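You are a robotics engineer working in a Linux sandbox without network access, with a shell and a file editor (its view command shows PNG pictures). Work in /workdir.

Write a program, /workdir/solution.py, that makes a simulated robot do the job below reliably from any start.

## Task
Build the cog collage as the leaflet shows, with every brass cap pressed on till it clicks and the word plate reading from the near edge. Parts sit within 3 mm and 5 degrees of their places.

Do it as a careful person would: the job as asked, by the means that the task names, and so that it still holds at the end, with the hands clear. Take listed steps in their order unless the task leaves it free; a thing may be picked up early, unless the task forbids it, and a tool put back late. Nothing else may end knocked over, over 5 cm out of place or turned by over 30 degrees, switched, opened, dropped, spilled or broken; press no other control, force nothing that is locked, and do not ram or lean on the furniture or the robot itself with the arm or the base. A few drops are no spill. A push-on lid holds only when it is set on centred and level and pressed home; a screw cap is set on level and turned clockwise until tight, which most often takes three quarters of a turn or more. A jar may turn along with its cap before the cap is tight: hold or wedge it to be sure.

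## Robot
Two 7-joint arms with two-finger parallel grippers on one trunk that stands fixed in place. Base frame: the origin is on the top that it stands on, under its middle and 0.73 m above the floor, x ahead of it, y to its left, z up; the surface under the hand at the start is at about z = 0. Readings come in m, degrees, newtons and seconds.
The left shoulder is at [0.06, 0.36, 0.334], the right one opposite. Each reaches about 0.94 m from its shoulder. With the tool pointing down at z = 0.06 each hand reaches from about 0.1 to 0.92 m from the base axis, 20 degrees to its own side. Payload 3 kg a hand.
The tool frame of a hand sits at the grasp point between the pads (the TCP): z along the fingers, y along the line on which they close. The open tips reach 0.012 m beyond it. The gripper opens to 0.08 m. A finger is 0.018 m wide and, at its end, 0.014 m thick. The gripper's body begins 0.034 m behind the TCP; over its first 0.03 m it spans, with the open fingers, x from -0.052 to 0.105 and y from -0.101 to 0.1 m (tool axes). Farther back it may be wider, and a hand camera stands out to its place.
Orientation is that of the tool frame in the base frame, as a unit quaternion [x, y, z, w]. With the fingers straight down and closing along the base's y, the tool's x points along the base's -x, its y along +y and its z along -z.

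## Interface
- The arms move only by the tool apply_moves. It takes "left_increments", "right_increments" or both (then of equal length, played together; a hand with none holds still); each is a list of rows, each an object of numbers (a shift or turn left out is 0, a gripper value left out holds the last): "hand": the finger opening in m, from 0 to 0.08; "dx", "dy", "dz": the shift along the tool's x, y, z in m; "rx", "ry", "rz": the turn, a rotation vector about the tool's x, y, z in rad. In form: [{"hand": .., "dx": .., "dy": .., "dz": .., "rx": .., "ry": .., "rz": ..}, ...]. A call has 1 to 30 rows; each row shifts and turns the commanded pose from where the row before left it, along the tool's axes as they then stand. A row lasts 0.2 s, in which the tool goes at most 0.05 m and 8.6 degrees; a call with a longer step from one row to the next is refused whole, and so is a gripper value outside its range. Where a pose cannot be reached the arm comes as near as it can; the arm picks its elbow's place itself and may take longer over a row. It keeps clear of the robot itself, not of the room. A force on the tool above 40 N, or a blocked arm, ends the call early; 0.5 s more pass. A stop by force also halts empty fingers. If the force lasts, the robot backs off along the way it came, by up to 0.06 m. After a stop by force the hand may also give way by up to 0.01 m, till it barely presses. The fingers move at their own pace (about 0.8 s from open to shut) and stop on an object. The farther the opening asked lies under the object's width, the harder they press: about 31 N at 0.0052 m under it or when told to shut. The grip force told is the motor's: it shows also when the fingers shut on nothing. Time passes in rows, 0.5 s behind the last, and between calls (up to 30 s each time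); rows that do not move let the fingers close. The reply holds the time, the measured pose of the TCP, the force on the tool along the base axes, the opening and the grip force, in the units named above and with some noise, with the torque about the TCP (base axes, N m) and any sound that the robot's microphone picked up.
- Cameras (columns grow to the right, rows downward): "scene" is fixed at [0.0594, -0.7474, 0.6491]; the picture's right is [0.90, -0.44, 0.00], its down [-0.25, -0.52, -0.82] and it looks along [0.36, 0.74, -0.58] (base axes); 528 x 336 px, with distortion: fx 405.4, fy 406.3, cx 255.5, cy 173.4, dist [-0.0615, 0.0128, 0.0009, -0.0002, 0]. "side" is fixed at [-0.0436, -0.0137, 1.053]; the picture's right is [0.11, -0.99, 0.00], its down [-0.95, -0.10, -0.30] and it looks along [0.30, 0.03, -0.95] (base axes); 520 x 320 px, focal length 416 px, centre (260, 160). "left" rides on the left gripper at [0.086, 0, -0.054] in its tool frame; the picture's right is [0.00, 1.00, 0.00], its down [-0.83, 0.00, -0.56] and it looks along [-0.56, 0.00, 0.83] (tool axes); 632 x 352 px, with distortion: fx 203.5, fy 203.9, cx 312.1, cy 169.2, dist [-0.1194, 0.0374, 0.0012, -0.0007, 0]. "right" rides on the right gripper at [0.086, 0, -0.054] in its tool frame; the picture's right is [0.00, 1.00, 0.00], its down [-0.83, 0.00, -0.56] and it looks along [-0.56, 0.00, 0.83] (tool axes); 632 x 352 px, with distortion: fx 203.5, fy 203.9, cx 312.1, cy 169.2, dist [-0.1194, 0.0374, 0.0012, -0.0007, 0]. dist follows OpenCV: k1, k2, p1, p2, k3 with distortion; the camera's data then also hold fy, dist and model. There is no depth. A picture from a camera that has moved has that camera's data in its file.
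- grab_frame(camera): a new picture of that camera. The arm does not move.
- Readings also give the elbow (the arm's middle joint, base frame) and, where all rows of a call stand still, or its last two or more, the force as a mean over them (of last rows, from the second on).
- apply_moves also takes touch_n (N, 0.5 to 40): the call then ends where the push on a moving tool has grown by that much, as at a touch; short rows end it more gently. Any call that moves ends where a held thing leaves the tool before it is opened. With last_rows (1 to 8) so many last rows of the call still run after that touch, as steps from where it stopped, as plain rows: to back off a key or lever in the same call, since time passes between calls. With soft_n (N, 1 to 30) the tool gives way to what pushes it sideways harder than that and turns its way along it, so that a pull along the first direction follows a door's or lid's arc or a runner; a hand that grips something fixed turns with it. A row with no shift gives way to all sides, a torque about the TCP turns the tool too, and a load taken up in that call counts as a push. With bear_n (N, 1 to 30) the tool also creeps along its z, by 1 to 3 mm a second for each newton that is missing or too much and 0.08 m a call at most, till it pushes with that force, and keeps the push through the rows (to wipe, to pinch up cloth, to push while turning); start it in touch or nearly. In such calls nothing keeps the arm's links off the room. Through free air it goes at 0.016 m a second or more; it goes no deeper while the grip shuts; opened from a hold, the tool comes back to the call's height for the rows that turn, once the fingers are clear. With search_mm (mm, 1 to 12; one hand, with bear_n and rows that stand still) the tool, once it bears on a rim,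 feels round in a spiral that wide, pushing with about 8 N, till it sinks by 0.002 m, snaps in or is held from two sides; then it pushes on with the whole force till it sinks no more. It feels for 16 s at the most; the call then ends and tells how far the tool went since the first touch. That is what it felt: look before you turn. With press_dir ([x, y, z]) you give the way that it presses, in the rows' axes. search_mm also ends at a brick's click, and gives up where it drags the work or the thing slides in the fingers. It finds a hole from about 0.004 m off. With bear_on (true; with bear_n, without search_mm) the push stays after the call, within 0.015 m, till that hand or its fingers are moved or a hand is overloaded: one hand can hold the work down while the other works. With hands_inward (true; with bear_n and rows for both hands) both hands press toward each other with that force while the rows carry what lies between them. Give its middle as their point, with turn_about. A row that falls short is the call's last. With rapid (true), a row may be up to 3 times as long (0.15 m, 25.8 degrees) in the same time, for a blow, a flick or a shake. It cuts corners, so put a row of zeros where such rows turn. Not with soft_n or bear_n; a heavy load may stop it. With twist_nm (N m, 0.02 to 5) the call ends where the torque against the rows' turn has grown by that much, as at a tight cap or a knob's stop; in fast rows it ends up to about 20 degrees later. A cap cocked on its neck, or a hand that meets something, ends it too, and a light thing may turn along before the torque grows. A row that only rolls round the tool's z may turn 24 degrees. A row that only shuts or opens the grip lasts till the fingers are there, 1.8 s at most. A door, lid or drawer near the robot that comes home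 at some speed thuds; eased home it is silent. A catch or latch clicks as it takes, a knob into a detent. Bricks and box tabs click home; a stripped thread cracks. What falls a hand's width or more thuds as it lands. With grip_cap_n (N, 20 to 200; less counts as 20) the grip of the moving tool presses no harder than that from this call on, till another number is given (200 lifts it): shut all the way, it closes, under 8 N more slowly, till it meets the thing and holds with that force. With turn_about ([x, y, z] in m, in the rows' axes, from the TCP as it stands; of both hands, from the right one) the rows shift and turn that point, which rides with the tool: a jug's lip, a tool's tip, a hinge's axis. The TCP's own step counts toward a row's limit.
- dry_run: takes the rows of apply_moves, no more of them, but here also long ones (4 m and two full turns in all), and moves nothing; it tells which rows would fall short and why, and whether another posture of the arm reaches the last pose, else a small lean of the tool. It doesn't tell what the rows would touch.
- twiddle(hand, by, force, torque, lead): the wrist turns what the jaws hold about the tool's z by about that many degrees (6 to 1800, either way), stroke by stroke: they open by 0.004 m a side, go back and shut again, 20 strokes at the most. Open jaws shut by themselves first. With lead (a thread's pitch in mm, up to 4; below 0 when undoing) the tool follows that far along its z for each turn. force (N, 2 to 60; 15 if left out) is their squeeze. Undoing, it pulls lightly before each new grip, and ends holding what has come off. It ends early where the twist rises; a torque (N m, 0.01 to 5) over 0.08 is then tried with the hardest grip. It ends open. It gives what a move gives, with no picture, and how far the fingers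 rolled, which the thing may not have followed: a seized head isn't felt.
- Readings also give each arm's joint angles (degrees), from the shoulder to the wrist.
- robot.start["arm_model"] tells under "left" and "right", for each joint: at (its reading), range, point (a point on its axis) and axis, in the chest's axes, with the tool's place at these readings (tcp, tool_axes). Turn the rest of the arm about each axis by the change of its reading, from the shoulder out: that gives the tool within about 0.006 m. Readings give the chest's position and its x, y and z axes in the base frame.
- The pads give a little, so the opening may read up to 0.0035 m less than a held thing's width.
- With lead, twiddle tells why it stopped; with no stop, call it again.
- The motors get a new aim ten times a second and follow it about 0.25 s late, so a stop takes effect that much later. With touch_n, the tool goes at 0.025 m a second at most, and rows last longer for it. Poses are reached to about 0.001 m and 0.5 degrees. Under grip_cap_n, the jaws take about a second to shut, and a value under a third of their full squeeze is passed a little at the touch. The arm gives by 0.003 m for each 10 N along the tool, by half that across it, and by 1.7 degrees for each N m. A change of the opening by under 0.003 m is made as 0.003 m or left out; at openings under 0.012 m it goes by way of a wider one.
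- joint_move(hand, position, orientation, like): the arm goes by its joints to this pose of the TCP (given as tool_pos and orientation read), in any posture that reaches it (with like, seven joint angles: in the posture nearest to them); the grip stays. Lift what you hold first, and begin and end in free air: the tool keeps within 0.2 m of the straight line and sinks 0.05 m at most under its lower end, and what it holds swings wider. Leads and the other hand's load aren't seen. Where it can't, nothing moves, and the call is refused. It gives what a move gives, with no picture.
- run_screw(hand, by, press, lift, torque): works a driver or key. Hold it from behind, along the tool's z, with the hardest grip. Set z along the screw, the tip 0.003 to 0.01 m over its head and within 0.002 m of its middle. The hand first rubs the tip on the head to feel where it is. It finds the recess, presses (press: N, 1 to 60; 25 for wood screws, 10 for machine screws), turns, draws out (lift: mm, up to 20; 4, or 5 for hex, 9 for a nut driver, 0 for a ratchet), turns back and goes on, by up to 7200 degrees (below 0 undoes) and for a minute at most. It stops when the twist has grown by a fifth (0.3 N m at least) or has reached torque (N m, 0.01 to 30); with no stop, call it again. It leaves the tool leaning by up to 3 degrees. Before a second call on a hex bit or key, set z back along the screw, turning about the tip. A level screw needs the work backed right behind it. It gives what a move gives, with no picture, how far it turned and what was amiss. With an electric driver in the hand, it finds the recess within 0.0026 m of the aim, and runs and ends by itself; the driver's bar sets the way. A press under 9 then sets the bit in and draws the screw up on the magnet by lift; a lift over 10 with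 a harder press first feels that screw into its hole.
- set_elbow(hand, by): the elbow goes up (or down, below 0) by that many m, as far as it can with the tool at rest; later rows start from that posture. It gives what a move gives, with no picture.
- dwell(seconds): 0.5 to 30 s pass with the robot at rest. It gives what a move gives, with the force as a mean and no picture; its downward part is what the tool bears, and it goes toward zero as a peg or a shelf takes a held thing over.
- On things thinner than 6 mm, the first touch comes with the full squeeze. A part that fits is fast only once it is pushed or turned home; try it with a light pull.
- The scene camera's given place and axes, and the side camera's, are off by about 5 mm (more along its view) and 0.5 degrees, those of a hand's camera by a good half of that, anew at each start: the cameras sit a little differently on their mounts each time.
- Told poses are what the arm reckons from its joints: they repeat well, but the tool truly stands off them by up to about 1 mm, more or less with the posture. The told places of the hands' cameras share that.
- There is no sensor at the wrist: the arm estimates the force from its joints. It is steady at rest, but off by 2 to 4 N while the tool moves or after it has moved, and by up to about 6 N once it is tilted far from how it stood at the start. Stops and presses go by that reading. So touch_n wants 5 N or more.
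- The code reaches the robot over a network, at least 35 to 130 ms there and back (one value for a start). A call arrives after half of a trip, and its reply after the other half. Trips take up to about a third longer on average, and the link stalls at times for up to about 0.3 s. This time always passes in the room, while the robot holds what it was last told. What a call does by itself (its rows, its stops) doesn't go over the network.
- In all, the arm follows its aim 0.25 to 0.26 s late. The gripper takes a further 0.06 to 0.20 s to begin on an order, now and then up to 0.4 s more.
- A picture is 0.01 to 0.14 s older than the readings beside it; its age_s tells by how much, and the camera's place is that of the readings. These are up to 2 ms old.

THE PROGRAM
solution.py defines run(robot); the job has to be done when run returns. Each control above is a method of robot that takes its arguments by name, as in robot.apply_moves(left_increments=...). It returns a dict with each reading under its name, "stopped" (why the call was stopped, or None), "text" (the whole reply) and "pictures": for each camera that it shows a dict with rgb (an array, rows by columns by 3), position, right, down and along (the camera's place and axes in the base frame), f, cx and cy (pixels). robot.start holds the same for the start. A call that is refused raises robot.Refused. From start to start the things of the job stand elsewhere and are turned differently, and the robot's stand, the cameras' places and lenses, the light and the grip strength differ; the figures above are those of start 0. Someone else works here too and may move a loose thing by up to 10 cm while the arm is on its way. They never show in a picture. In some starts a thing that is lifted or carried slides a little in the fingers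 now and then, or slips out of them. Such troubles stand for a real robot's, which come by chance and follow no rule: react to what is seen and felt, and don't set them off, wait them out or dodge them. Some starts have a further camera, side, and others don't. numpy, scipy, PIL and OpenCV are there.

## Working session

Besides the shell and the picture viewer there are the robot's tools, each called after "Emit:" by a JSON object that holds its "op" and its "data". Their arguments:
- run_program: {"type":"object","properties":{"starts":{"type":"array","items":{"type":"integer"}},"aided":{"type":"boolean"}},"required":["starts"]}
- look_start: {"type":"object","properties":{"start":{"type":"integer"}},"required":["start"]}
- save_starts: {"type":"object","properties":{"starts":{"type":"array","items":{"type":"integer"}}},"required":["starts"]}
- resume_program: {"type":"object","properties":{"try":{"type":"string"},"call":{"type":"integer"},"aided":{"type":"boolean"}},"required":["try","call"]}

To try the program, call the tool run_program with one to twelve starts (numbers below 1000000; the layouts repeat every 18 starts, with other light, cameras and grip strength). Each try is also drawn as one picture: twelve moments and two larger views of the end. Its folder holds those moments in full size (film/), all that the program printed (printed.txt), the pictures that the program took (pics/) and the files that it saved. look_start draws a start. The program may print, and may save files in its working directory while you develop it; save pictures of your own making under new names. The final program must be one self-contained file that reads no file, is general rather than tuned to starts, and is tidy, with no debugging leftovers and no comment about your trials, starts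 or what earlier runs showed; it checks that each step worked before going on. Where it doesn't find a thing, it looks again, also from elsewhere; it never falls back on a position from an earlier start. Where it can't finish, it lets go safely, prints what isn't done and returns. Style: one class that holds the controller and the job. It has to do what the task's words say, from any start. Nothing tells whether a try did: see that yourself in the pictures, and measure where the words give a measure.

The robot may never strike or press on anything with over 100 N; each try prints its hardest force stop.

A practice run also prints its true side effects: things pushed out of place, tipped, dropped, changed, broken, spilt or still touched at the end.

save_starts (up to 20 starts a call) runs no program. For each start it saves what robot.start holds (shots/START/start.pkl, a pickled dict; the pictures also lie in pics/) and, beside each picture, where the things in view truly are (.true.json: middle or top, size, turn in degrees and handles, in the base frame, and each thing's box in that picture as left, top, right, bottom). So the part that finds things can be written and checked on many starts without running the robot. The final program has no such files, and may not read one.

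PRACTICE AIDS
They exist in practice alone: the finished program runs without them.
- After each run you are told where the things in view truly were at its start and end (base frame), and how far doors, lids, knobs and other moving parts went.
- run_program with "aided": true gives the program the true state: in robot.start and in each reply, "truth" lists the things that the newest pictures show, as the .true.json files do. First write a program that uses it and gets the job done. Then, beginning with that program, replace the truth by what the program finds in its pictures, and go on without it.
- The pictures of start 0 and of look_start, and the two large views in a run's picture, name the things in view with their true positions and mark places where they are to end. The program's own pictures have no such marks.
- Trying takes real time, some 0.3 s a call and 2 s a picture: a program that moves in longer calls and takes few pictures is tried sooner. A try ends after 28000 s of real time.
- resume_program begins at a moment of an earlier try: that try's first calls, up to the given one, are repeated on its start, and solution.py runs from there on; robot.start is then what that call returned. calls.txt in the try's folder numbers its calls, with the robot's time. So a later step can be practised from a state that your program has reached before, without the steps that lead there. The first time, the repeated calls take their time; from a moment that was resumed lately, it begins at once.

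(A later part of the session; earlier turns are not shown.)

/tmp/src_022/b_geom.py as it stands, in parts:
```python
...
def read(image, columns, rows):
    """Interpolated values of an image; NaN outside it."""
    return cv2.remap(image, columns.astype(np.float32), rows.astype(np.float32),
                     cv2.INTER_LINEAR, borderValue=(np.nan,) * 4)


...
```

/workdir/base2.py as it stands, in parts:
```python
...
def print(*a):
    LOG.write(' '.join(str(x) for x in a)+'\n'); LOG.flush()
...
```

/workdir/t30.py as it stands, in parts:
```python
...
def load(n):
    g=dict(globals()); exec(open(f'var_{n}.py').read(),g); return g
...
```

Emit:
{"op": "run_program", "data": {"starts": [58,59,60,61,62,63,64,65,66,67,68,69]}}

```text
start 58: the program ran to its end; ended at 1301 s after 826 calls; force stops 0; side effects: none; picture: runs/023_start58/film.png
truly, at the start (base frame, m): brown cog middle [0.41, -0.225, 0.018], turned -90.0 degrees; black cog middle [0.219, 0.197, 0.018], turned -114.0 degrees; blue cog middle [0.388, 0.231, 0.018], turned 170.0 degrees; teal cog middle [0.219, -0.221, 0.018], turned 129.0 degrees; short cog spacer middle [0.463, 0.261, 0.016], turned -162.0 degrees; gold cog middle [0.439, 0.163, 0.018], turned -3.0 degrees; short cog spacer middle [0.457, -0.137, 0.016], turned -143.0 degrees; red cog middle [0.32, -0.315, 0.018], turned -5.0 degrees; tall cog spacer middle [0.488, -0.226, 0.021], turned 78.0 degrees; black word plate middle [0.455, 0.06, 0.016], turned -86.0 degrees; brass post cap middle [0.197, 0.315, 0.018], turned -11.0 degrees; brass post cap middle [0.305, 0.35, 0.018], turned -90.0 degrees; brass post cap middle [0.394, -0.301, 0.018], turned 65.0 degrees; brass post cap middle [0.378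, -0.395, 0.018], turned -46.0 degrees; brass post cap middle [0.541, -0.354, 0.007], turned 93.0 degrees; collage leaflet middle [0.62, -0.027, 0.133], turned -90.0 degrees
truly, at the end (base frame, m): brown cog middle [0.332, 0.061, 0.03], turned -30.0 degrees; black cog middle [0.34, -0.049, 0.03], turned -90.0 degrees; blue cog middle [0.294, -0.094, 0.03], turned 150.0 degrees; teal cog middle [0.353, 0.004, 0.04], turned 90.0 degrees; short cog spacer middle [0.353, 0.003, 0.028], turned -158.0 degrees; gold cog middle [0.358, -0.094, 0.04], turned -38.0 degrees; short cog spacer middle [0.358, -0.094, 0.028], turned 179.0 degrees; red cog middle [0.307, 0.007, 0.05], turned 90.0 degrees; tall cog spacer middle [0.308, 0.008, 0.033], turned 109.0 degrees; black word plate middle [0.251, 0.011, 0.028], turned -90.0 degrees; brass post cap middle [0.332, 0.062, 0.045], turned -76.0 degrees; brass post cap middle [0.354, 0.004, 0.055], turned -27.0 degrees; brass post cap middle [0.308, 0.008, 0.065], turned -150.0 degrees; brass post cap middle [0.358, -0.094, 0.055], turned 96.0 degrees; brass post cap middle [0.34, -0.048, 0.045], turned -1.0 degrees; brass post cap middle [0.294, -0.094, 0.045], turned 143.0 degrees

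start 59: the program ran to its end; ended at 1291 s after 768 calls; force stops 0; side effects: none; picture: runs/023_start59/film.png
truly, at the start (base frame, m): brown cog middle [0.429, -0.221, 0.018], turned -175.0 degrees; black cog middle [0.228, 0.199, 0.018], turned -32.0 degrees; blue cog middle [0.32, 0.289, 0.018], turned 153.0 degrees; teal cog middle [0.243, -0.24, 0.018], turned -75.0 degrees; short cog spacer middle [0.447, -0.113, 0.016], turned -8.0 degrees; gold cog middle [0.43, 0.19, 0.018], turned 42.0 degrees; short cog spacer middle [0.419, -0.032, 0.016], turned -71.0 degrees; red cog middle [0.31, -0.371, 0.018], turned -169.0 degrees; tall cog spacer middle [0.496, -0.435, 0.008], turned -178.0 degrees; black word plate middle [0.455, 0.06, 0.016], turned -86.0 degrees; brass post cap middle [0.172, 0.376, 0.007], turned 4.0 degrees; brass post cap middle [0.252, 0.33, 0.018], turned -93.0 degrees; brass post cap middle [0.305, 0.35, 0.018], turned -90.0 degrees; brass post cap middle [0.415, -0.348, 0.018], turned 44.0 degrees; brass post cap middle [0.393, -0.392, 0.018], turned -163.0 degrees; brass post cap middle [0.475, -0.381, 0.018], turned -146.0 degrees
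truly, at the end (base frame, m): brown cog middle [0.332, 0.063, 0.03], turned -150.0 degrees; black cog middle [0.341, -0.048, 0.03], turned -18.0 degrees; blue cog middle [0.295, -0.094, 0.03], turned 120.0 degrees; teal cog middle [0.354, 0.005, 0.04], turned -90.0 degrees; gold cog middle [0.358, -0.094, 0.04], turned 13.0 degrees; red cog middle [0.309, 0.008, 0.05], turned -90.0 degrees; tall cog spacer middle [0.309, 0.008, 0.033], turned -28.0 degrees; black word plate middle [0.252, 0.012, 0.028], turned -90.0 degrees; brass post cap middle [0.332, 0.062, 0.045], turned -37.0 degrees; brass post cap middle [0.354, 0.004, 0.055], turned -130.0 degrees; brass post cap middle [0.308, 0.008, 0.065], turned -149.0 degrees; brass post cap middle [0.295, -0.094, 0.045], turned 90.0 degrees; brass post cap middle [0.34, -0.048, 0.045], turned -103.0 degrees; brass post cap middle [0.359, -0.094, 0.055], turned -100.0 degrees; teal t-shirt middle [0.157, -0.688, 0.022], its own corners (two of the hem, then the upper outer ends) [[0.106, -0.695, 0.005], [0.125, -0.686, 0.002], [0.195, -0.745, 0.001], [0.073, -0.61, 0.001]], the middle of its top edge [0.205, -0.644, 0.002], 23% lying open

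start 60: the program ran to its end; ended at 1208 s after 768 calls; force stops 0; side effects: none; picture: runs/023_start60/film.png
truly, at the start (base frame, m): brown cog middle [0.41, -0.225, 0.018], turned -90.0 degrees; black cog middle [0.23, 0.183, 0.018], turned -148.0 degrees; blue cog middle [0.362, 0.237, 0.018], turned 7.0 degrees; teal cog middle [0.296, -0.188, 0.018], turned 14.0 degrees; short cog spacer middle [0.447, -0.146, 0.016], turned 91.0 degrees; gold cog middle [0.431, 0.187, 0.018], turned 30.0 degrees; short cog spacer middle [0.472, -0.097, 0.016], turned 115.0 degrees; red cog middle [0.32, -0.315, 0.018], turned -5.0 degrees; tall cog spacer middle [0.481, -0.229, 0.021], turned 122.0 degrees; black word plate middle [0.455, 0.06, 0.016], turned -86.0 degrees; brass post cap middle [0.227, 0.341, 0.018], turned 85.0 degrees; brass post cap middle [0.157, 0.271, 0.007], turned -124.0 degrees; brass post cap middle [0.313, 0.379, 0.018], turned -161.0 degrees; brass post cap middle [0.41, -0.32, 0.018], turned -90.0 degrees; brass post cap middle [0.377, -0.335, 0.018], turned -100.0 degrees; brass post cap middle [0.498, -0.371, 0.018], turned 60.0 degrees
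truly, at the end (base frame, m): brown cog middle [0.332, 0.062, 0.03], turned -30.0 degrees; black cog middle [0.341, -0.049, 0.03], turned -162.0 degrees; blue cog middle [0.295, -0.094, 0.03], turned -30.0 degrees; teal cog middle [0.354, 0.004, 0.04], turned 0.0 degrees; short cog spacer middle [0.355, 0.004, 0.028], turned 136.0 degrees; gold cog middle [0.358, -0.094, 0.04], turned -13.0 degrees; short cog spacer middle [0.358, -0.094, 0.028], turned 116.0 degrees; red cog middle [0.309, 0.008, 0.05], turned 90.0 degrees; tall cog spacer middle [0.308, 0.007, 0.033], turned 149.0 degrees; black word plate middle [0.252, 0.012, 0.028], turned -90.0 degrees; brass post cap middle [0.308, 0.008, 0.065], turned 48.0 degrees; brass post cap middle [0.332, 0.062, 0.045], turned -91.0 degrees; brass post cap middle [0.354, 0.004, 0.055], turned 138.0 degrees; brass post cap middle [0.294, -0.094, 0.045], turned -45.0 degrees; brass post cap middle [0.358, -0.094, 0.055], turned -70.0 degrees; brass post cap middle [0.34, -0.048, 0.045], turned 105.0 degrees

start 61: the program ran to its end; ended at 1215 s after 760 calls; force stops 0; side effects: none; picture: runs/023_start61/film.png
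truly, at the start (base frame, m): brown cog middle [0.41, -0.225, 0.018], turned -90.0 degrees; black cog middle [0.217, 0.178, 0.018], turned 169.0 degrees; blue cog middle [0.412, 0.265, 0.018], turned 106.0 degrees; teal cog middle [0.187, -0.189, 0.016], turned 28.0 degrees; short cog spacer middle [0.489, -0.077, 0.016], turned -146.0 degrees; gold cog middle [0.439, 0.173, 0.018], turned -98.0 degrees; short cog spacer middle [0.387, 0.141, 0.016], turned 123.0 degrees; red cog middle [0.325, -0.35, 0.018], turned 141.0 degrees; tall cog spacer middle [0.493, -0.324, 0.021], turned 130.0 degrees; black word plate middle [0.455, 0.06, 0.016], turned -86.0 degrees; brass post cap middle [0.197, 0.36, 0.018], turned -137.0 degrees; brass post cap middle [0.187, 0.289, 0.007], turned 90.0 degrees; brass post cap middle [0.354, 0.356, 0.018], turned -26.0 degrees; brass post cap middle [0.416, -0.288, 0.018], turned 77.0 degrees; brass post cap middle [0.41, -0.37, 0.018], turned -90.0 degrees; brass post cap middle [0.482, -0.27, 0.018], turned -143.0 degrees
truly, at the end (base frame, m): brown cog middle [0.331, 0.062, 0.03], turned -30.0 degrees; black cog middle [0.34, -0.048, 0.03], turned -162.0 degrees; blue cog middle [0.294, -0.094, 0.03], turned 30.0 degrees; teal cog middle [0.353, 0.004, 0.04], turned 0.0 degrees; gold cog middle [0.358, -0.094, 0.04], turned -116.0 degrees; red cog middle [0.308, 0.009, 0.05], turned -90.0 degrees; tall cog spacer middle [0.307, 0.008, 0.033], turned 175.0 degrees; black word plate middle [0.251, 0.012, 0.028], turned -90.0 degrees; brass post cap middle [0.354, 0.004, 0.055], turned 178.0 degrees; brass post cap middle [0.308, 0.008, 0.065], turned 124.0 degrees; brass post cap middle [0.332, 0.062, 0.045], turned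 -101.0 degrees; brass post cap middle [0.34, -0.048, 0.045], turned 108.0 degrees; brass post cap middle [0.358, -0.094, 0.055], turned -45.0 degrees; brass post cap middle [0.294, -0.094, 0.045], turned -113.0 degrees; teal t-shirt middle [0.157, -0.688, 0.022], its own corners (two of the hem, then the upper outer ends) [[0.106, -0.695, 0.005], [0.125, -0.686, 0.002], [0.195, -0.745, 0.001], [0.073, -0.61, 0.001]], the middle of its top edge [0.205, -0.644, 0.002], 23% lying open

start 62: the program ran to its end; ended at 1337 s after 808 calls; force stops 0; side effects: none; picture: runs/023_start62/film.png
truly, at the start (base frame, m): brown cog middle [0.39, -0.228, 0.018], turned 161.0 degrees; black cog middle [0.15, 0.235, 0.018], turned -5.0 degrees; blue cog middle [0.345, 0.34, 0.018], turned -56.0 degrees; teal cog middle [0.16, -0.136, 0.018], turned -160.0 degrees; short cog spacer middle [0.48, 0.286, 0.005], turned 92.0 degrees; gold cog middle [0.375, 0.248, 0.018], turned 96.0 degrees; short cog spacer middle [0.404, -0.071, 0.016], turned -52.0 degrees; red cog middle [0.253, -0.295, 0.018], turned -154.0 degrees; tall cog spacer middle [0.256, -0.214, 0.021], turned 93.0 degrees; black word plate middle [0.411, 0.079, 0.016], turned -50.0 degrees; brass post cap middle [0.191, 0.381, 0.018], turned -57.0 degrees; brass post cap middle [0.202, 0.306, 0.018], turned 82.0 degrees; brass post cap middle [0.294, 0.449, 0.007], turned -120.0 degrees; brass post cap middle [0.315, -0.25, 0.018], turned 35.0 degrees; brass post cap middle [0.354, -0.396, 0.007], turned -6.0 degrees; brass post cap middle [0.415, -0.377, 0.007], turned 78.0 degrees
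truly, at the end (base frame, m): brown cog middle [0.282, 0.112, 0.03], turned -150.0 degrees; black cog middle [0.291, 0.002, 0.03], turned -18.0 degrees; blue cog middle [0.245, -0.045, 0.03], turned -120.0 degrees; teal cog middle [0.303, 0.054, 0.04], turned 180.0 degrees; gold cog middle [0.309, -0.044, 0.04], turned 64.0 degrees; red cog middle [0.258, 0.057, 0.05], turned -90.0 degrees; tall cog spacer middle [0.258, 0.057, 0.033], turned 140.0 degrees; black word plate middle [0.202, 0.062, 0.028], turned -90.0 degrees; brass post cap middle [0.258, 0.058, 0.065], turned 180.0 degrees; brass post cap middle [0.282, 0.112, 0.045], turned 157.0 degrees; brass post cap middle [0.304, 0.054, 0.055], turned 29.0 degrees; brass post cap middle [0.308, -0.044, 0.055], turned 51.0 degrees; brass post cap middle [0.244, -0.044, 0.045], turned -22.0 degrees; brass post cap middle [0.29, 0.002, 0.045], turned -26.0 degrees; teal t-shirt middle [0.107, -0.638, 0.022], its own corners (two of the hem, then the upper outer ends) [[0.056, -0.645, 0.005], [0.075, -0.636, 0.002], [0.145, -0.695, 0.001], [0.023, -0.56, 0.001]], the middle of its top edge [0.155, -0.594, 0.002], 23% lying open

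start 63: the program ran to its end; ended at 1462 s after 868 calls; force stops 0; side effects: none; picture: runs/023_start63/film.png
truly, at the start (base frame, m): brown cog middle [0.41, -0.225, 0.018], turned -90.0 degrees; black cog middle [0.222, 0.202, 0.018], turned 72.0 degrees; blue cog middle [0.36, 0.282, 0.018], turned 43.0 degrees; teal cog middle [0.212, -0.23, 0.018], turned 108.0 degrees; short cog spacer middle [0.455, -0.022, 0.016], turned 127.0 degrees; gold cog middle [0.437, 0.263, 0.018], turned -17.0 degrees; short cog spacer middle [0.478, 0.132, 0.016], turned -144.0 degrees; red cog middle [0.32, -0.315, 0.018], turned -5.0 degrees; tall cog spacer middle [0.494, -0.303, 0.021], turned -28.0 degrees; black word plate middle [0.455, 0.06, 0.016], turned -86.0 degrees; brass post cap middle [0.271, 0.425, 0.008], turned -19.0 degrees; brass post cap middle [0.182, 0.296, 0.007], turned -67.0 degrees; brass post cap middle [0.343, 0.344, 0.018], turned -152.0 degrees; brass post cap middle [0.394, -0.309, 0.018], turned -30.0 degrees; brass post cap middle [0.41, -0.37, 0.018], turned -90.0 degrees; brass post cap middle [0.496, -0.389, 0.018], turned 76.0 degrees
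truly, at the end (base frame, m): brown cog middle [0.331, 0.062, 0.03], turned -50.0 degrees; black cog middle [0.34, -0.048, 0.03], turned 56.0 degrees; blue cog middle [0.295, -0.095, 0.03], turned -1.0 degrees; teal cog middle [0.354, 0.004, 0.04], turned 90.0 degrees; short cog spacer middle [0.358, -0.094, 0.028], turned 98.0 degrees; gold cog middle [0.358, -0.094, 0.04], turned -63.0 degrees; short cog spacer middle [0.354, 0.004, 0.028], turned 174.0 degrees; red cog middle [0.308, 0.008, 0.05], turned 90.0 degrees; tall cog spacer middle [0.308, 0.008, 0.033], turned -4.0 degrees; black word plate middle [0.252, 0.012, 0.028], turned -90.0 degrees; brass post cap middle [0.354, 0.004, 0.055], turned 31.0 degrees; brass post cap middle [0.332, 0.062, 0.045], turned -68.0 degrees; brass post cap middle [0.308, 0.008, 0.065], turned 163.0 degrees; brass post cap middle [0.358, -0.094, 0.055], turned -1.0 degrees; brass post cap middle [0.294, -0.094, 0.045], turned -45.0 degrees; brass post cap middle [0.34, -0.048, 0.045], turned 121.0 degrees

start 64: the program ran to its end; ended at 1295 s after 805 calls; force stops 0; side effects: none; picture: runs/023_start64/film.png
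truly, at the start (base frame, m): brown cog middle [0.41, -0.225, 0.018], turned -90.0 degrees; black cog middle [0.202, 0.21, 0.018], turned -161.0 degrees; blue cog middle [0.395, 0.29, 0.018], turned -56.0 degrees; teal cog middle [0.302, -0.206, 0.018], turned 134.0 degrees; short cog spacer middle [0.455, 0.217, 0.016], turned 172.0 degrees; gold cog middle [0.399, 0.174, 0.018], turned -47.0 degrees; short cog spacer middle [0.475, -0.089, 0.016], turned 66.0 degrees; red cog middle [0.35, -0.35, 0.018], turned 98.0 degrees; tall cog spacer middle [0.31, -0.29, 0.021], turned -38.0 degrees; black word plate middle [0.471, 0.12, 0.016], turned -69.0 degrees; brass post cap middle [0.227, 0.316, 0.018], turned 0.0 degrees; brass post cap middle [0.292, 0.301, 0.018], turned 99.0 degrees; brass post cap middle [0.338, 0.357, 0.018], turned -111.0 degrees; brass post cap middle [0.423, -0.302, 0.018], turned -133.0 degrees; brass post cap middle [0.402, -0.405, 0.018], turned -97.0 degrees; brass post cap middle [0.504, -0.325, 0.018], turned -154.0 degrees
truly, at the end (base frame, m): brown cog middle [0.332, 0.062, 0.03], turned -30.0 degrees; black cog middle [0.34, -0.048, 0.03], turned -162.0 degrees; blue cog middle [0.295, -0.094, 0.03], turned -90.0 degrees; teal cog middle [0.354, 0.003, 0.04], turned 180.0 degrees; short cog spacer middle [0.354, 0.004, 0.028], turned 141.0 degrees; gold cog middle [0.358, -0.094, 0.04], turned -90.0 degrees; short cog spacer middle [0.359, -0.094, 0.028], turned 61.0 degrees; red cog middle [0.308, 0.008, 0.05], turned 90.0 degrees; tall cog spacer middle [0.308, 0.007, 0.033], turned 22.0 degrees; black word plate middle [0.252, 0.012, 0.028], turned -90.0 degrees; brass post cap middle [0.332, 0.062, 0.045], turned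 -99.0 degrees; brass post cap middle [0.308, 0.008, 0.065], turned 55.0 degrees; brass post cap middle [0.354, 0.004, 0.055], turned -156.0 degrees; brass post cap middle [0.294, -0.094, 0.045], turned -98.0 degrees; brass post cap middle [0.358, -0.094, 0.055], turned -51.0 degrees; brass post cap middle [0.34, -0.048, 0.045], turned -105.0 degrees

start 65: the program ran to its end; ended at 1160 s after 734 calls; force stops 0; side effects: none; picture: runs/023_start65/film.png
truly, at the start (base frame, m): brown cog middle [0.41, -0.325, 0.018], turned -90.0 degrees; black cog middle [0.206, 0.117, 0.018], turned -116.0 degrees; blue cog middle [0.348, 0.183, 0.018], turned 36.0 degrees; teal cog middle [0.248, -0.292, 0.018], turned -66.0 degrees; short cog spacer middle [0.442, -0.134, 0.016], turned -35.0 degrees; gold cog middle [0.37, 0.066, 0.018], turned -10.0 degrees; short cog spacer middle [0.434, 0.113, 0.016], turned 4.0 degrees; red cog middle [0.32, -0.415, 0.018], turned -5.0 degrees; tall cog spacer middle [0.337, -0.278, 0.021], turned -86.0 degrees; black word plate middle [0.472, -0.059, 0.016], turned -83.0 degrees; brass post cap middle [0.259, 0.343, 0.007], turned -45.0 degrees; brass post cap middle [0.161, 0.209, 0.007], turned 105.0 degrees; brass post cap middle [0.305, 0.25, 0.018], turned -90.0 degrees; brass post cap middle [0.391, -0.436, 0.018], turned -54.0 degrees; brass post cap middle [0.36, -0.469, 0.018], turned -165.0 degrees; brass post cap middle [0.496, -0.476, 0.018], turned 142.0 degrees
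truly, at the end (base frame, m): brown cog middle [0.332, -0.038, 0.03], turned -31.0 degrees; black cog middle [0.34, -0.148, 0.03], turned -162.0 degrees; blue cog middle [0.294, -0.194, 0.03], turned 0.0 degrees; teal cog middle [0.354, -0.096, 0.04], turned -93.0 degrees; short cog spacer middle [0.358, -0.194, 0.028], turned -35.0 degrees; gold cog middle [0.357, -0.194, 0.04], turned -39.0 degrees; short cog spacer middle [0.354, -0.097, 0.028], turned 4.0 degrees; red cog middle [0.308, -0.093, 0.05], turned 90.0 degrees; tall cog spacer middle [0.308, -0.092, 0.033], turned -27.0 degrees; black word plate middle [0.252, -0.088, 0.028], turned -90.0 degrees; brass post cap middle [0.308, -0.092, 0.065], turned -113.0 degrees; brass post cap middle [0.332, -0.038, 0.045], turned 105.0 degrees; brass post cap middle [0.354, -0.096, 0.055], turned -120.0 degrees; brass post cap middle [0.358, -0.194, 0.055], turned -9.0 degrees; brass post cap middle [0.294, -0.194, 0.045], turned -89.0 degrees; brass post cap middle [0.34, -0.148, 0.045], turned -171.0 degrees

start 66: the program ran to its end; ended at 1227 s after 756 calls; force stops 0; side effects: none; picture: runs/023_start66/film.png
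truly, at the start (base frame, m): brown cog middle [0.41, -0.225, 0.018], turned -90.0 degrees; black cog middle [0.254, 0.202, 0.018], turned 61.0 degrees; blue cog middle [0.395, 0.29, 0.018], turned -56.0 degrees; teal cog middle [0.221, -0.207, 0.018], turned 96.0 degrees; short cog spacer middle [0.418, -0.103, 0.016], turned -109.0 degrees; gold cog middle [0.4, 0.195, 0.018], turned -22.0 degrees; short cog spacer middle [0.44, 0.009, 0.016], turned -2.0 degrees; red cog middle [0.296, -0.353, 0.018], turned 33.0 degrees; tall cog spacer middle [0.447, -0.302, 0.021], turned 116.0 degrees; black word plate middle [0.445, 0.104, 0.016], turned -50.0 degrees; brass post cap middle [0.194, 0.425, 0.007], turned 138.0 degrees; brass post cap middle [0.278, 0.287, 0.018], turned -163.0 degrees; brass post cap middle [0.358, 0.369, 0.018], turned 121.0 degrees; brass post cap middle [0.364, -0.355, 0.018], turned 131.0 degrees; brass post cap middle [0.392, -0.449, 0.007], turned -145.0 degrees; brass post cap middle [0.493, -0.349, 0.018], turned -23.0 degrees
truly, at the end (base frame, m): brown cog middle [0.332, 0.062, 0.03], turned -30.0 degrees; black cog middle [0.34, -0.048, 0.03], turned 55.0 degrees; blue cog middle [0.295, -0.094, 0.03], turned -90.0 degrees; teal cog middle [0.354, 0.003, 0.04], turned 90.0 degrees; short cog spacer middle [0.359, -0.094, 0.028], turned -108.0 degrees; gold cog middle [0.358, -0.094, 0.04], turned -65.0 degrees; short cog spacer middle [0.354, 0.004, 0.028], turned -1.0 degrees; red cog middle [0.308, 0.007, 0.05], turned 90.0 degrees; tall cog spacer middle [0.309, 0.008, 0.033], turned 162.0 degrees; black word plate middle [0.252, 0.011, 0.028], turned -90.0 degrees; brass post cap middle [0.332, 0.062, 0.045], turned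 70.0 degrees; brass post cap middle [0.354, 0.004, 0.055], turned 157.0 degrees; brass post cap middle [0.308, 0.008, 0.065], turned 61.0 degrees; brass post cap middle [0.358, -0.094, 0.055], turned 176.0 degrees; brass post cap middle [0.294, -0.094, 0.045], turned -124.0 degrees; brass post cap middle [0.34, -0.048, 0.045], turned 21.0 degrees

start 67: the program ran to its end; ended at 1297 s after 763 calls; force stops 0; side effects: none; picture: runs/023_start67/film.png
truly, at the start (base frame, m): brown cog middle [0.41, -0.225, 0.018], turned -90.0 degrees; black cog middle [0.28, 0.195, 0.018], turned -73.0 degrees; blue cog middle [0.367, 0.273, 0.018], turned -6.0 degrees; teal cog middle [0.204, -0.245, 0.018], turned 175.0 degrees; short cog spacer middle [0.493, -0.142, 0.016], turned 103.0 degrees; gold cog middle [0.4, 0.195, 0.018], turned -22.0 degrees; short cog spacer middle [0.419, -0.092, 0.016], turned -180.0 degrees; red cog middle [0.32, -0.315, 0.018], turned -5.0 degrees; tall cog spacer middle [0.455, -0.155, 0.021], turned -90.0 degrees; black word plate middle [0.43, 0.029, 0.016], turned -91.0 degrees; brass post cap middle [0.217, 0.217, 0.018], turned -89.0 degrees; brass post cap middle [0.381, -0.313, 0.018], turned -142.0 degrees; brass post cap middle [0.378, -0.371, 0.018], turned -65.0 degrees; brass post cap middle [0.472, -0.317, 0.018], turned 128.0 degrees; collage leaflet middle [0.613, -0.01, 0.133], turned -90.0 degrees; collage project board middle [0.35, -0.01, 0.009], turned -90.0 degrees
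truly, at the end (base frame, m): brown cog middle [0.332, 0.062, 0.03], turned -30.0 degrees; black cog middle [0.341, -0.048, 0.03], turned -90.0 degrees; blue cog middle [0.294, -0.094, 0.03], turned -29.0 degrees; teal cog middle [0.354, 0.005, 0.04], turned 180.0 degrees; gold cog middle [0.358, -0.094, 0.04], turned -62.0 degrees; red cog middle [0.308, 0.008, 0.05], turned 90.0 degrees; tall cog spacer middle [0.309, 0.008, 0.033], turned -58.0 degrees; black word plate middle [0.252, 0.011, 0.028], turned -90.0 degrees; brass post cap middle [0.354, 0.004, 0.055], turned 0.0 degrees; brass post cap middle [0.332, 0.062, 0.045], turned -67.0 degrees; brass post cap middle [0.308, 0.008, 0.065], turned 3.0 degrees; brass post cap middle [0.34, -0.048, 0.045], turned -101.0 degrees; brass post cap middle [0.358, -0.094, 0.055], turned -35.0 degrees; brass post cap middle [0.294, -0.094, 0.045], turned 173.0 degrees; teal t-shirt middle [0.158, -0.688, 0.022], its own corners (two of the hem, then the upper outer ends) [[0.106, -0.695, 0.005], [0.125, -0.686, 0.002], [0.195, -0.745, 0.001], [0.073, -0.61, 0.001]], the middle of its top edge [0.206, -0.643, 0.002], 23% lying open

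start 68: the program ran to its end; ended at 1357 s after 822 calls; force stops 0; side effects: none; picture: runs/023_start68/film.png
truly, at the start (base frame, m): brown cog middle [0.362, -0.208, 0.018], turned -11.0 degrees; black cog middle [0.151, 0.209, 0.018], turned 15.0 degrees; blue cog middle [0.316, 0.241, 0.018], turned -53.0 degrees; teal cog middle [0.129, -0.212, 0.014], turned 82.0 degrees; short cog spacer middle [0.444, -0.057, 0.016], turned 8.0 degrees; gold cog middle [0.346, 0.172, 0.018], turned -2.0 degrees; short cog spacer middle [0.401, -0.071, 0.016], turned 39.0 degrees; red cog middle [0.299, -0.353, 0.018], turned 150.0 degrees; tall cog spacer middle [0.437, -0.307, 0.021], turned 0.0 degrees; black word plate middle [0.403, 0.045, 0.016], turned -98.0 degrees; brass post cap middle [0.186, 0.404, 0.007], turned 130.0 degrees; brass post cap middle [0.216, 0.254, 0.018], turned -141.0 degrees; brass post cap middle [0.271, 0.355, 0.018], turned 24.0 degrees; brass post cap middle [0.326, -0.293, 0.018], turned -115.0 degrees; brass post cap middle [0.36, -0.37, 0.018], turned -90.0 degrees; brass post cap middle [0.394, -0.324, 0.018], turned -141.0 degrees
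truly, at the end (base frame, m): brown cog middle [0.281, 0.062, 0.03], turned 33.0 degrees; black cog middle [0.289, -0.048, 0.03], turned 53.0 degrees; blue cog middle [0.243, -0.095, 0.03], turned -90.0 degrees; teal cog middle [0.303, 0.004, 0.04], turned -90.0 degrees; short cog spacer middle [0.304, 0.003, 0.028], turned 98.0 degrees; gold cog middle [0.308, -0.095, 0.04], turned -39.0 degrees; short cog spacer middle [0.308, -0.095, 0.028], turned 39.0 degrees; red cog middle [0.257, 0.007, 0.05], turned -89.0 degrees; tall cog spacer middle [0.257, 0.007, 0.033], turned 60.0 degrees; black word plate middle [0.201, 0.011, 0.028], turned -90.0 degrees; brass post cap middle [0.304, 0.004, 0.055], turned -34.0 degrees; brass post cap middle [0.258, 0.008, 0.065], turned -172.0 degrees; brass post cap middle [0.282, 0.062, 0.045], turned 28.0 degrees; brass post cap middle [0.244, -0.094, 0.045], turned -80.0 degrees; brass post cap middle [0.308, -0.094, 0.055], turned -45.0 degrees; brass post cap middle [0.29, -0.048, 0.045], turned -96.0 degrees

start 69: the program ran to its end; ended at 1398 s after 808 calls; force stops 0; side effects: none; picture: runs/023_start69/film.png
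truly, at the start (base frame, m): brown cog middle [0.403, -0.205, 0.018], turned -38.0 degrees; black cog middle [0.216, 0.177, 0.018], turned 34.0 degrees; blue cog middle [0.395, 0.29, 0.018], turned -56.0 degrees; teal cog middle [0.235, -0.263, 0.018], turned -61.0 degrees; short cog spacer middle [0.424, -0.104, 0.016], turned 167.0 degrees; gold cog middle [0.407, 0.16, 0.018], turned -126.0 degrees; short cog spacer middle [0.492, -0.017, 0.016], turned -131.0 degrees; red cog middle [0.343, -0.351, 0.018], turned 57.0 degrees; tall cog spacer middle [0.526, -0.279, 0.008], turned -102.0 degrees; black word plate middle [0.455, 0.06, 0.016], turned -86.0 degrees; brass post cap middle [0.233, 0.348, 0.018], turned -99.0 degrees; brass post cap middle [0.173, 0.29, 0.007], turned -43.0 degrees; brass post cap middle [0.353, 0.344, 0.018], turned -15.0 degrees; brass post cap middle [0.44, -0.335, 0.018], turned 95.0 degrees; brass post cap middle [0.41, -0.37, 0.018], turned -90.0 degrees; brass post cap middle [0.465, -0.403, 0.018], turned -15.0 degrees
truly, at the end (base frame, m): brown cog middle [0.332, 0.062, 0.03], turned -30.0 degrees; black cog middle [0.341, -0.047, 0.03], turned 55.0 degrees; blue cog middle [0.295, -0.094, 0.03], turned -90.0 degrees; teal cog middle [0.355, 0.005, 0.04], turned 1.0 degrees; short cog spacer middle [0.359, -0.093, 0.028], turned 168.0 degrees; gold cog middle [0.359, -0.094, 0.04], turned -143.0 degrees; short cog spacer middle [0.355, 0.004, 0.028], turned -54.0 degrees; red cog middle [0.309, 0.008, 0.05], turned 90.0 degrees; tall cog spacer middle [0.309, 0.008, 0.033], turned -178.0 degrees; black word plate middle [0.252, 0.012, 0.028], turned -90.0 degrees; brass post cap middle [0.308, 0.008, 0.065], turned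 -166.0 degrees; brass post cap middle [0.332, 0.062, 0.045], turned -41.0 degrees; brass post cap middle [0.355, 0.004, 0.055], turned -67.0 degrees; brass post cap middle [0.295, -0.094, 0.045], turned 143.0 degrees; brass post cap middle [0.341, -0.048, 0.045], turned -45.0 degrees; brass post cap middle [0.359, -0.094, 0.055], turned 30.0 degrees
```

```bash
cd /workdir; cat runs/023_*/printed.txt | head; ls runs/023_start63/pics | wc -l; ls runs/023_start63/pics | head -6; head -c 1500 runs/023_start63/calls.txt; grep -n -i "left the tool\|stopped" runs/023_start63/calls.txt | head -20 | cut -c1-200
```

```text
386
000_left.json
000_left.png
000_right.json
000_right.png
000_scene.json
000_scene.png
1 4.2 s apply_moves
2 8.2 s apply_moves
3 9.0 s apply_moves
4 9.2 s grab_frame
5 12.1 s apply_moves
6 12.9 s apply_moves
7 13.0 s grab_frame
8 15.4 s apply_moves
9 16.2 s apply_moves
10 16.4 s grab_frame
11 22.4 s apply_moves
12 27.1 s apply_moves
13 27.9 s apply_moves
14 28.1 s grab_frame
15 31.0 s apply_moves
16 31.8 s apply_moves
17 31.9 s grab_frame
18 34.2 s apply_moves
19 35.0 s apply_moves
20 35.1 s grab_frame
21 41.1 s apply_moves
22 42.0 s apply_moves
23 42.1 s grab_frame
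24 45.0 s apply_moves
25 45.8 s apply_moves
26 45.9 s grab_frame
27 48.8 s apply_moves
28 49.1 s grab_frame
29 51.9 s apply_moves
30 52.7 s apply_moves
31 52.8 s grab_frame
32 54.5 s apply_moves
33 54.7 s grab_frame
34 66.1 s apply_moves
35 72.8 s apply_moves
36 73.6 s apply_moves
37 73.7 s grab_frame
38 76.6 s apply_moves
39 77.5 s apply_moves
40 77.6 s grab_frame
41 80.5 s apply_moves
42 80.7 s grab_frame
43 83.5 s apply_moves
44 84.3 s apply_moves
45 84.5 s grab_frame
46 86.2 s apply_moves
47 86.3 s grab_frame
48 101.3 s apply_moves
49 101.4 s grab_frame
50 103.7 s apply_moves
51 103.8 s grab_frame
52 106.3 s apply_moves
53 107.1 s apply_moves
54 107.2 s grab_frame
55 107.5 s dry_run
56 110.3 s apply_moves
57 111.1 s apply_moves
58 111.2 s grab_frame
59 111.5 s dry_run
60 118.2 s apply_moves
61 119.0 s apply_moves
62 119.1 s grab_frame
63 122.5 s dry_run
64 128.5 s apply_moves
65 128.7 s grab_frame
66 130.0 s apply_moves
67 131.6 s apply_moves
68 133.8 s apply_moves
69 135.0 s apply_moves
70 136.
```

View /workdir/runs/023_start63/film.png

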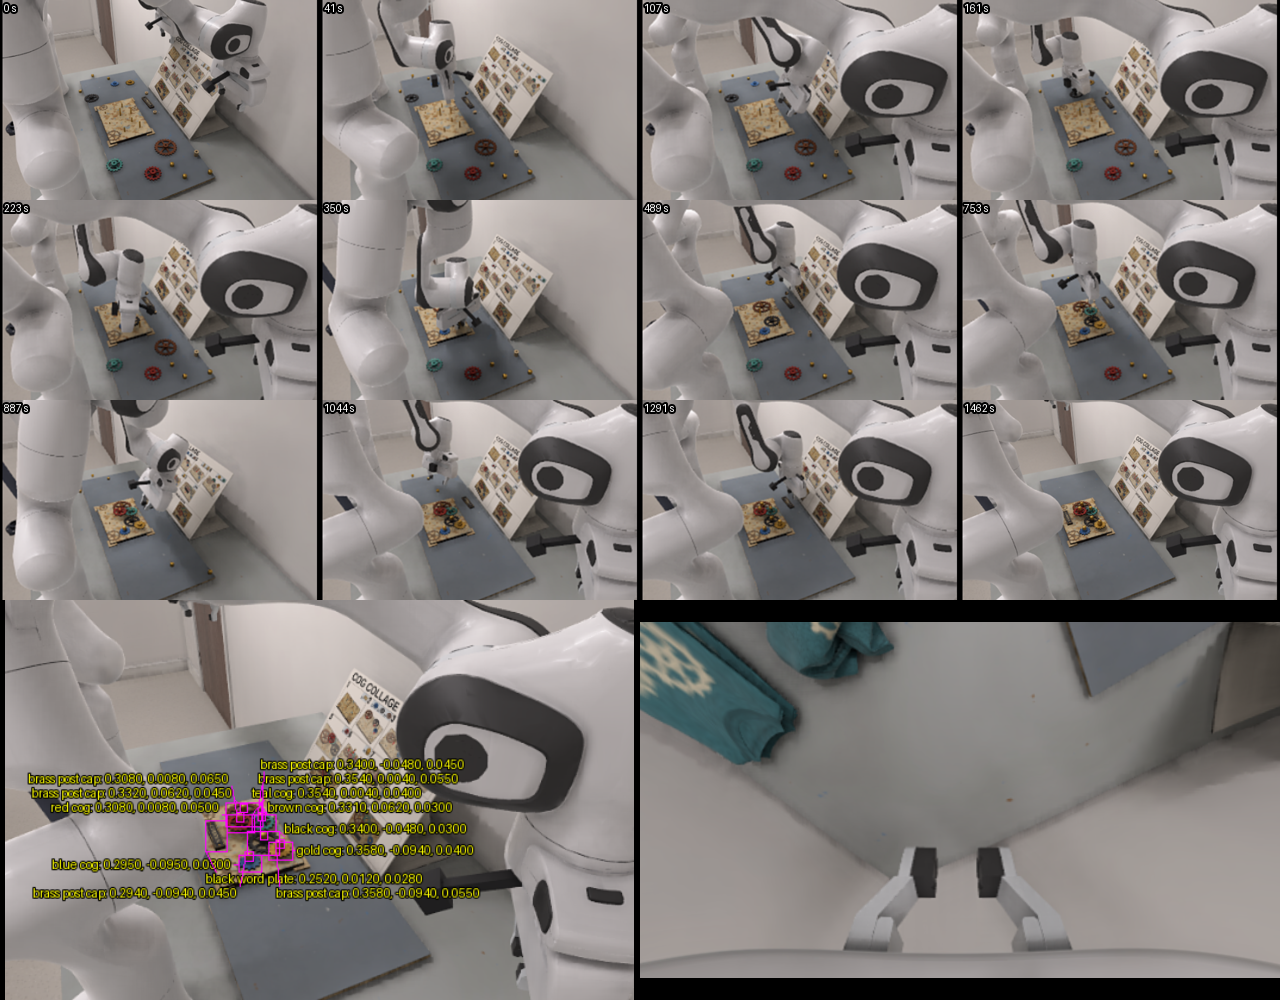

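```bash
cd /workdir && ls runs/023_start63/pics | tail -3; python -c "
import json,glob;f=sorted(glob.glob('runs/023_start63/pics/*.json'))[20];print(f,open(f).read()[:700])"; cat > t32.py <<'E'
import json,glob,sys,cv2,numpy as np
run=sys.argv[1]; c=np.array(eval(sys.argv[2])); rad=float(sys.argv[3]); lo,hi=int(sys.argv[4]),int(sys.argv[5]); minz=float(sys.argv[6]) if len(sys.argv)>6 else .9
ims=[]
for f in sorted(glob.glob(f'runs/{run}/pics/*.json')):
    n=f.split('/')[-1][:-5]
    if 'scene' in n or 'side' in n or not lo<=int(n.split('_')[0])<=hi: continue
    d=json.load(open(f)); R=np.array([d['right'],d['down'],d['along']]); p=np.array(d['position'])
    s=(c-p); dist=np.linalg.norm(s)
    if -s[2]/dist<minz or dist>.25: continue
    t=np.linspace(rad,-rad,150); P=np.stack(np.broadcast_arrays(t[:,None],t[None,:],0),-1)+c
    K=np.array([[d['f'],0,d['cx']],[0,d.get('fy',d['f']),d['cy']],[0,0,1]])
    uv=cv2.projectPoints(((P-p)@R.T).reshape(-1,3),np.zeros(3),np.zeros(3),K,np.array(d['dist']))[0].reshape(150,150,2).astype(np.float32)
    im=cv2.remap(cv2.imread(f[:-5]+'.png'),uv[...,0],uv[...,1],cv2.INTER_LINEAR)
    cv2.putText(im,n[:5],(2,14),0,.5,(255,255,255),1); ims.append(im)
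ims+=[0*ims[0]]*(-len(ims)%9)
cv2.imwrite('/workdir/v/a.png',np.vstack([np.hstack(ims[i:i+9]) for i in range(0,len(ims),9)]))
E
python t32.py 023_start63 "[.332,.062,.027]" .055 0 9999 0.93
```

```text
924_left.png
927_left.json
927_left.png
runs/023_start63/pics/062_left.json {"position": [0.3401, 0.0607, 0.1995], "right": [-0.0017, 1.0, -0.0024], "down": [0.9974, 0.0019, 0.0719], "along": [0.0719, -0.0023, -0.9975], "f": 203.5, "cx": 312.1, "cy": 169.2, "fy": 203.9, "dist": [-0.1194, 0.0374, 0.0012, -0.0007, 0], "model": "radial", "age_s": 0.022}
```

View /workdir/v/a.png

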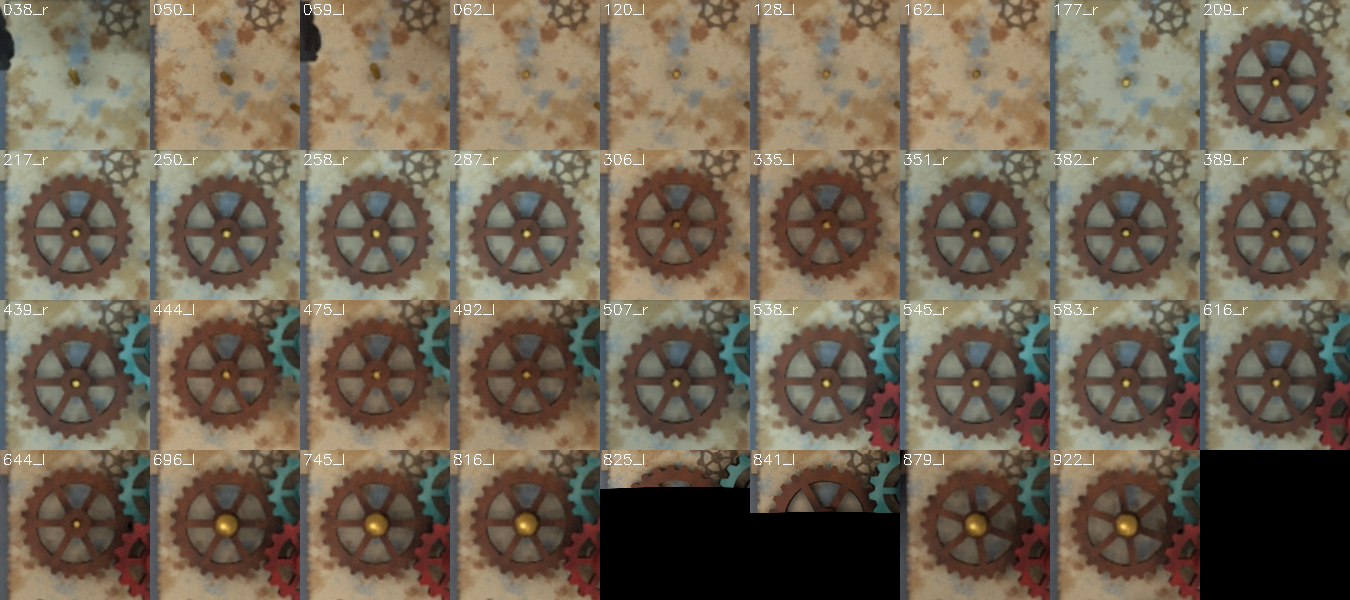

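```bash
cd /workdir && python - <<'E'
import glob,cv2,numpy as np
F=[f for f in sorted(glob.glob('runs/023_start63/pics/*.png')) if 835<=int(f.split('/')[-1].split('_')[0])]
ims=[]
for f in F:
    im=cv2.resize(cv2.imread(f),(474,264)); cv2.putText(im,f.split('/')[-1],(2,14),0,.5,(255,255,255),1); ims.append(im)
ims+=[0*ims[0]]*(-len(ims)%4)
cv2.imwrite('v/a.png',np.vstack([np.hstack(ims[i:i+4]) for i in range(0,len(ims),4)]))
E
tail -95 runs/023_start63/calls.txt | tr '\n' ';' | sed 's/apply_moves/m/g; s/grab_frame/G/g; s/dry_run/d/g'
```

```text
774 1290.7 s m;775 1291.5 s m;776 1294.0 s m;777 1295.5 s m;778 1296.3 s m;779 1297.1 s m;780 1297.5 s d;781 1299.0 s m;782 1300.3 s m;783 1300.4 s G;784 1300.7 s d;785 1304.9 s m;786 1305.0 s G;787 1310.9 s d;788 1313.0 s m;789 1313.1 s G;790 1314.9 s m;791 1316.5 s m;792 1318.7 s m;793 1319.7 s m;794 1320.7 s m;795 1322.7 s m;796 1323.5 s m;797 1325.8 s m;798 1326.8 s m;799 1327.6 s m;800 1327.8 s d;801 1329.2 s m;802 1330.6 s m;803 1330.7 s G;804 1330.9 s d;805 1334.8 s m;806 1334.9 s G;807 1340.4 s d;808 1344.4 s m;809 1344.5 s G;810 1346.0 s m;811 1347.6 s m;812 1349.8 s m;813 1351.0 s m;814 1352.2 s m;815 1354.6 s m;816 1356.7 s m;817 1357.5 s m;818 1361.2 s m;819 1362.7 s m;820 1362.8 s G;821 1365.3 s m;822 1365.4 s G;823 1367.7 s m;824 1368.5 s m;825 1368.6 s G;826 1379.8 s d;827 1382.7 s m;828 1383.7 s m;829 1384.9 s m;830 1386.5 s m;831 1388.7 s m;832 1389.7 s m;833 1390.7 s m;834 1394.1 s m;835 1394.9 s m;836 1397.4 s m;837 1399.0 s m;838 1399.8 s m;839 1400.0 s d;840 1401.4 s m;841 1402.9 s m;842 1403.0 s G;843 1403.3 s d;844 1407.0 s m;845 1407.8 s m;846 1407.9 s G;847 1414.9 s d;848 1419.0 s m;849 1419.1 s G;850 1420.6 s m;851 1422.2 s m;852 1424.4 s m;853 1425.4 s m;854 1426.4 s m;855 1429.8 s m;856 1430.7 s m;857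 1432.6 s m;858 1433.6 s m;859 1434.4 s m;860 1438.2 s m;861 1439.7 s m;862 1439.8 s G;863 1442.9 s m;864 1443.0 s G;865 1445.3 s m;866 1446.1 s m;867 1446.2 s G;868 1461.7 s m;
```

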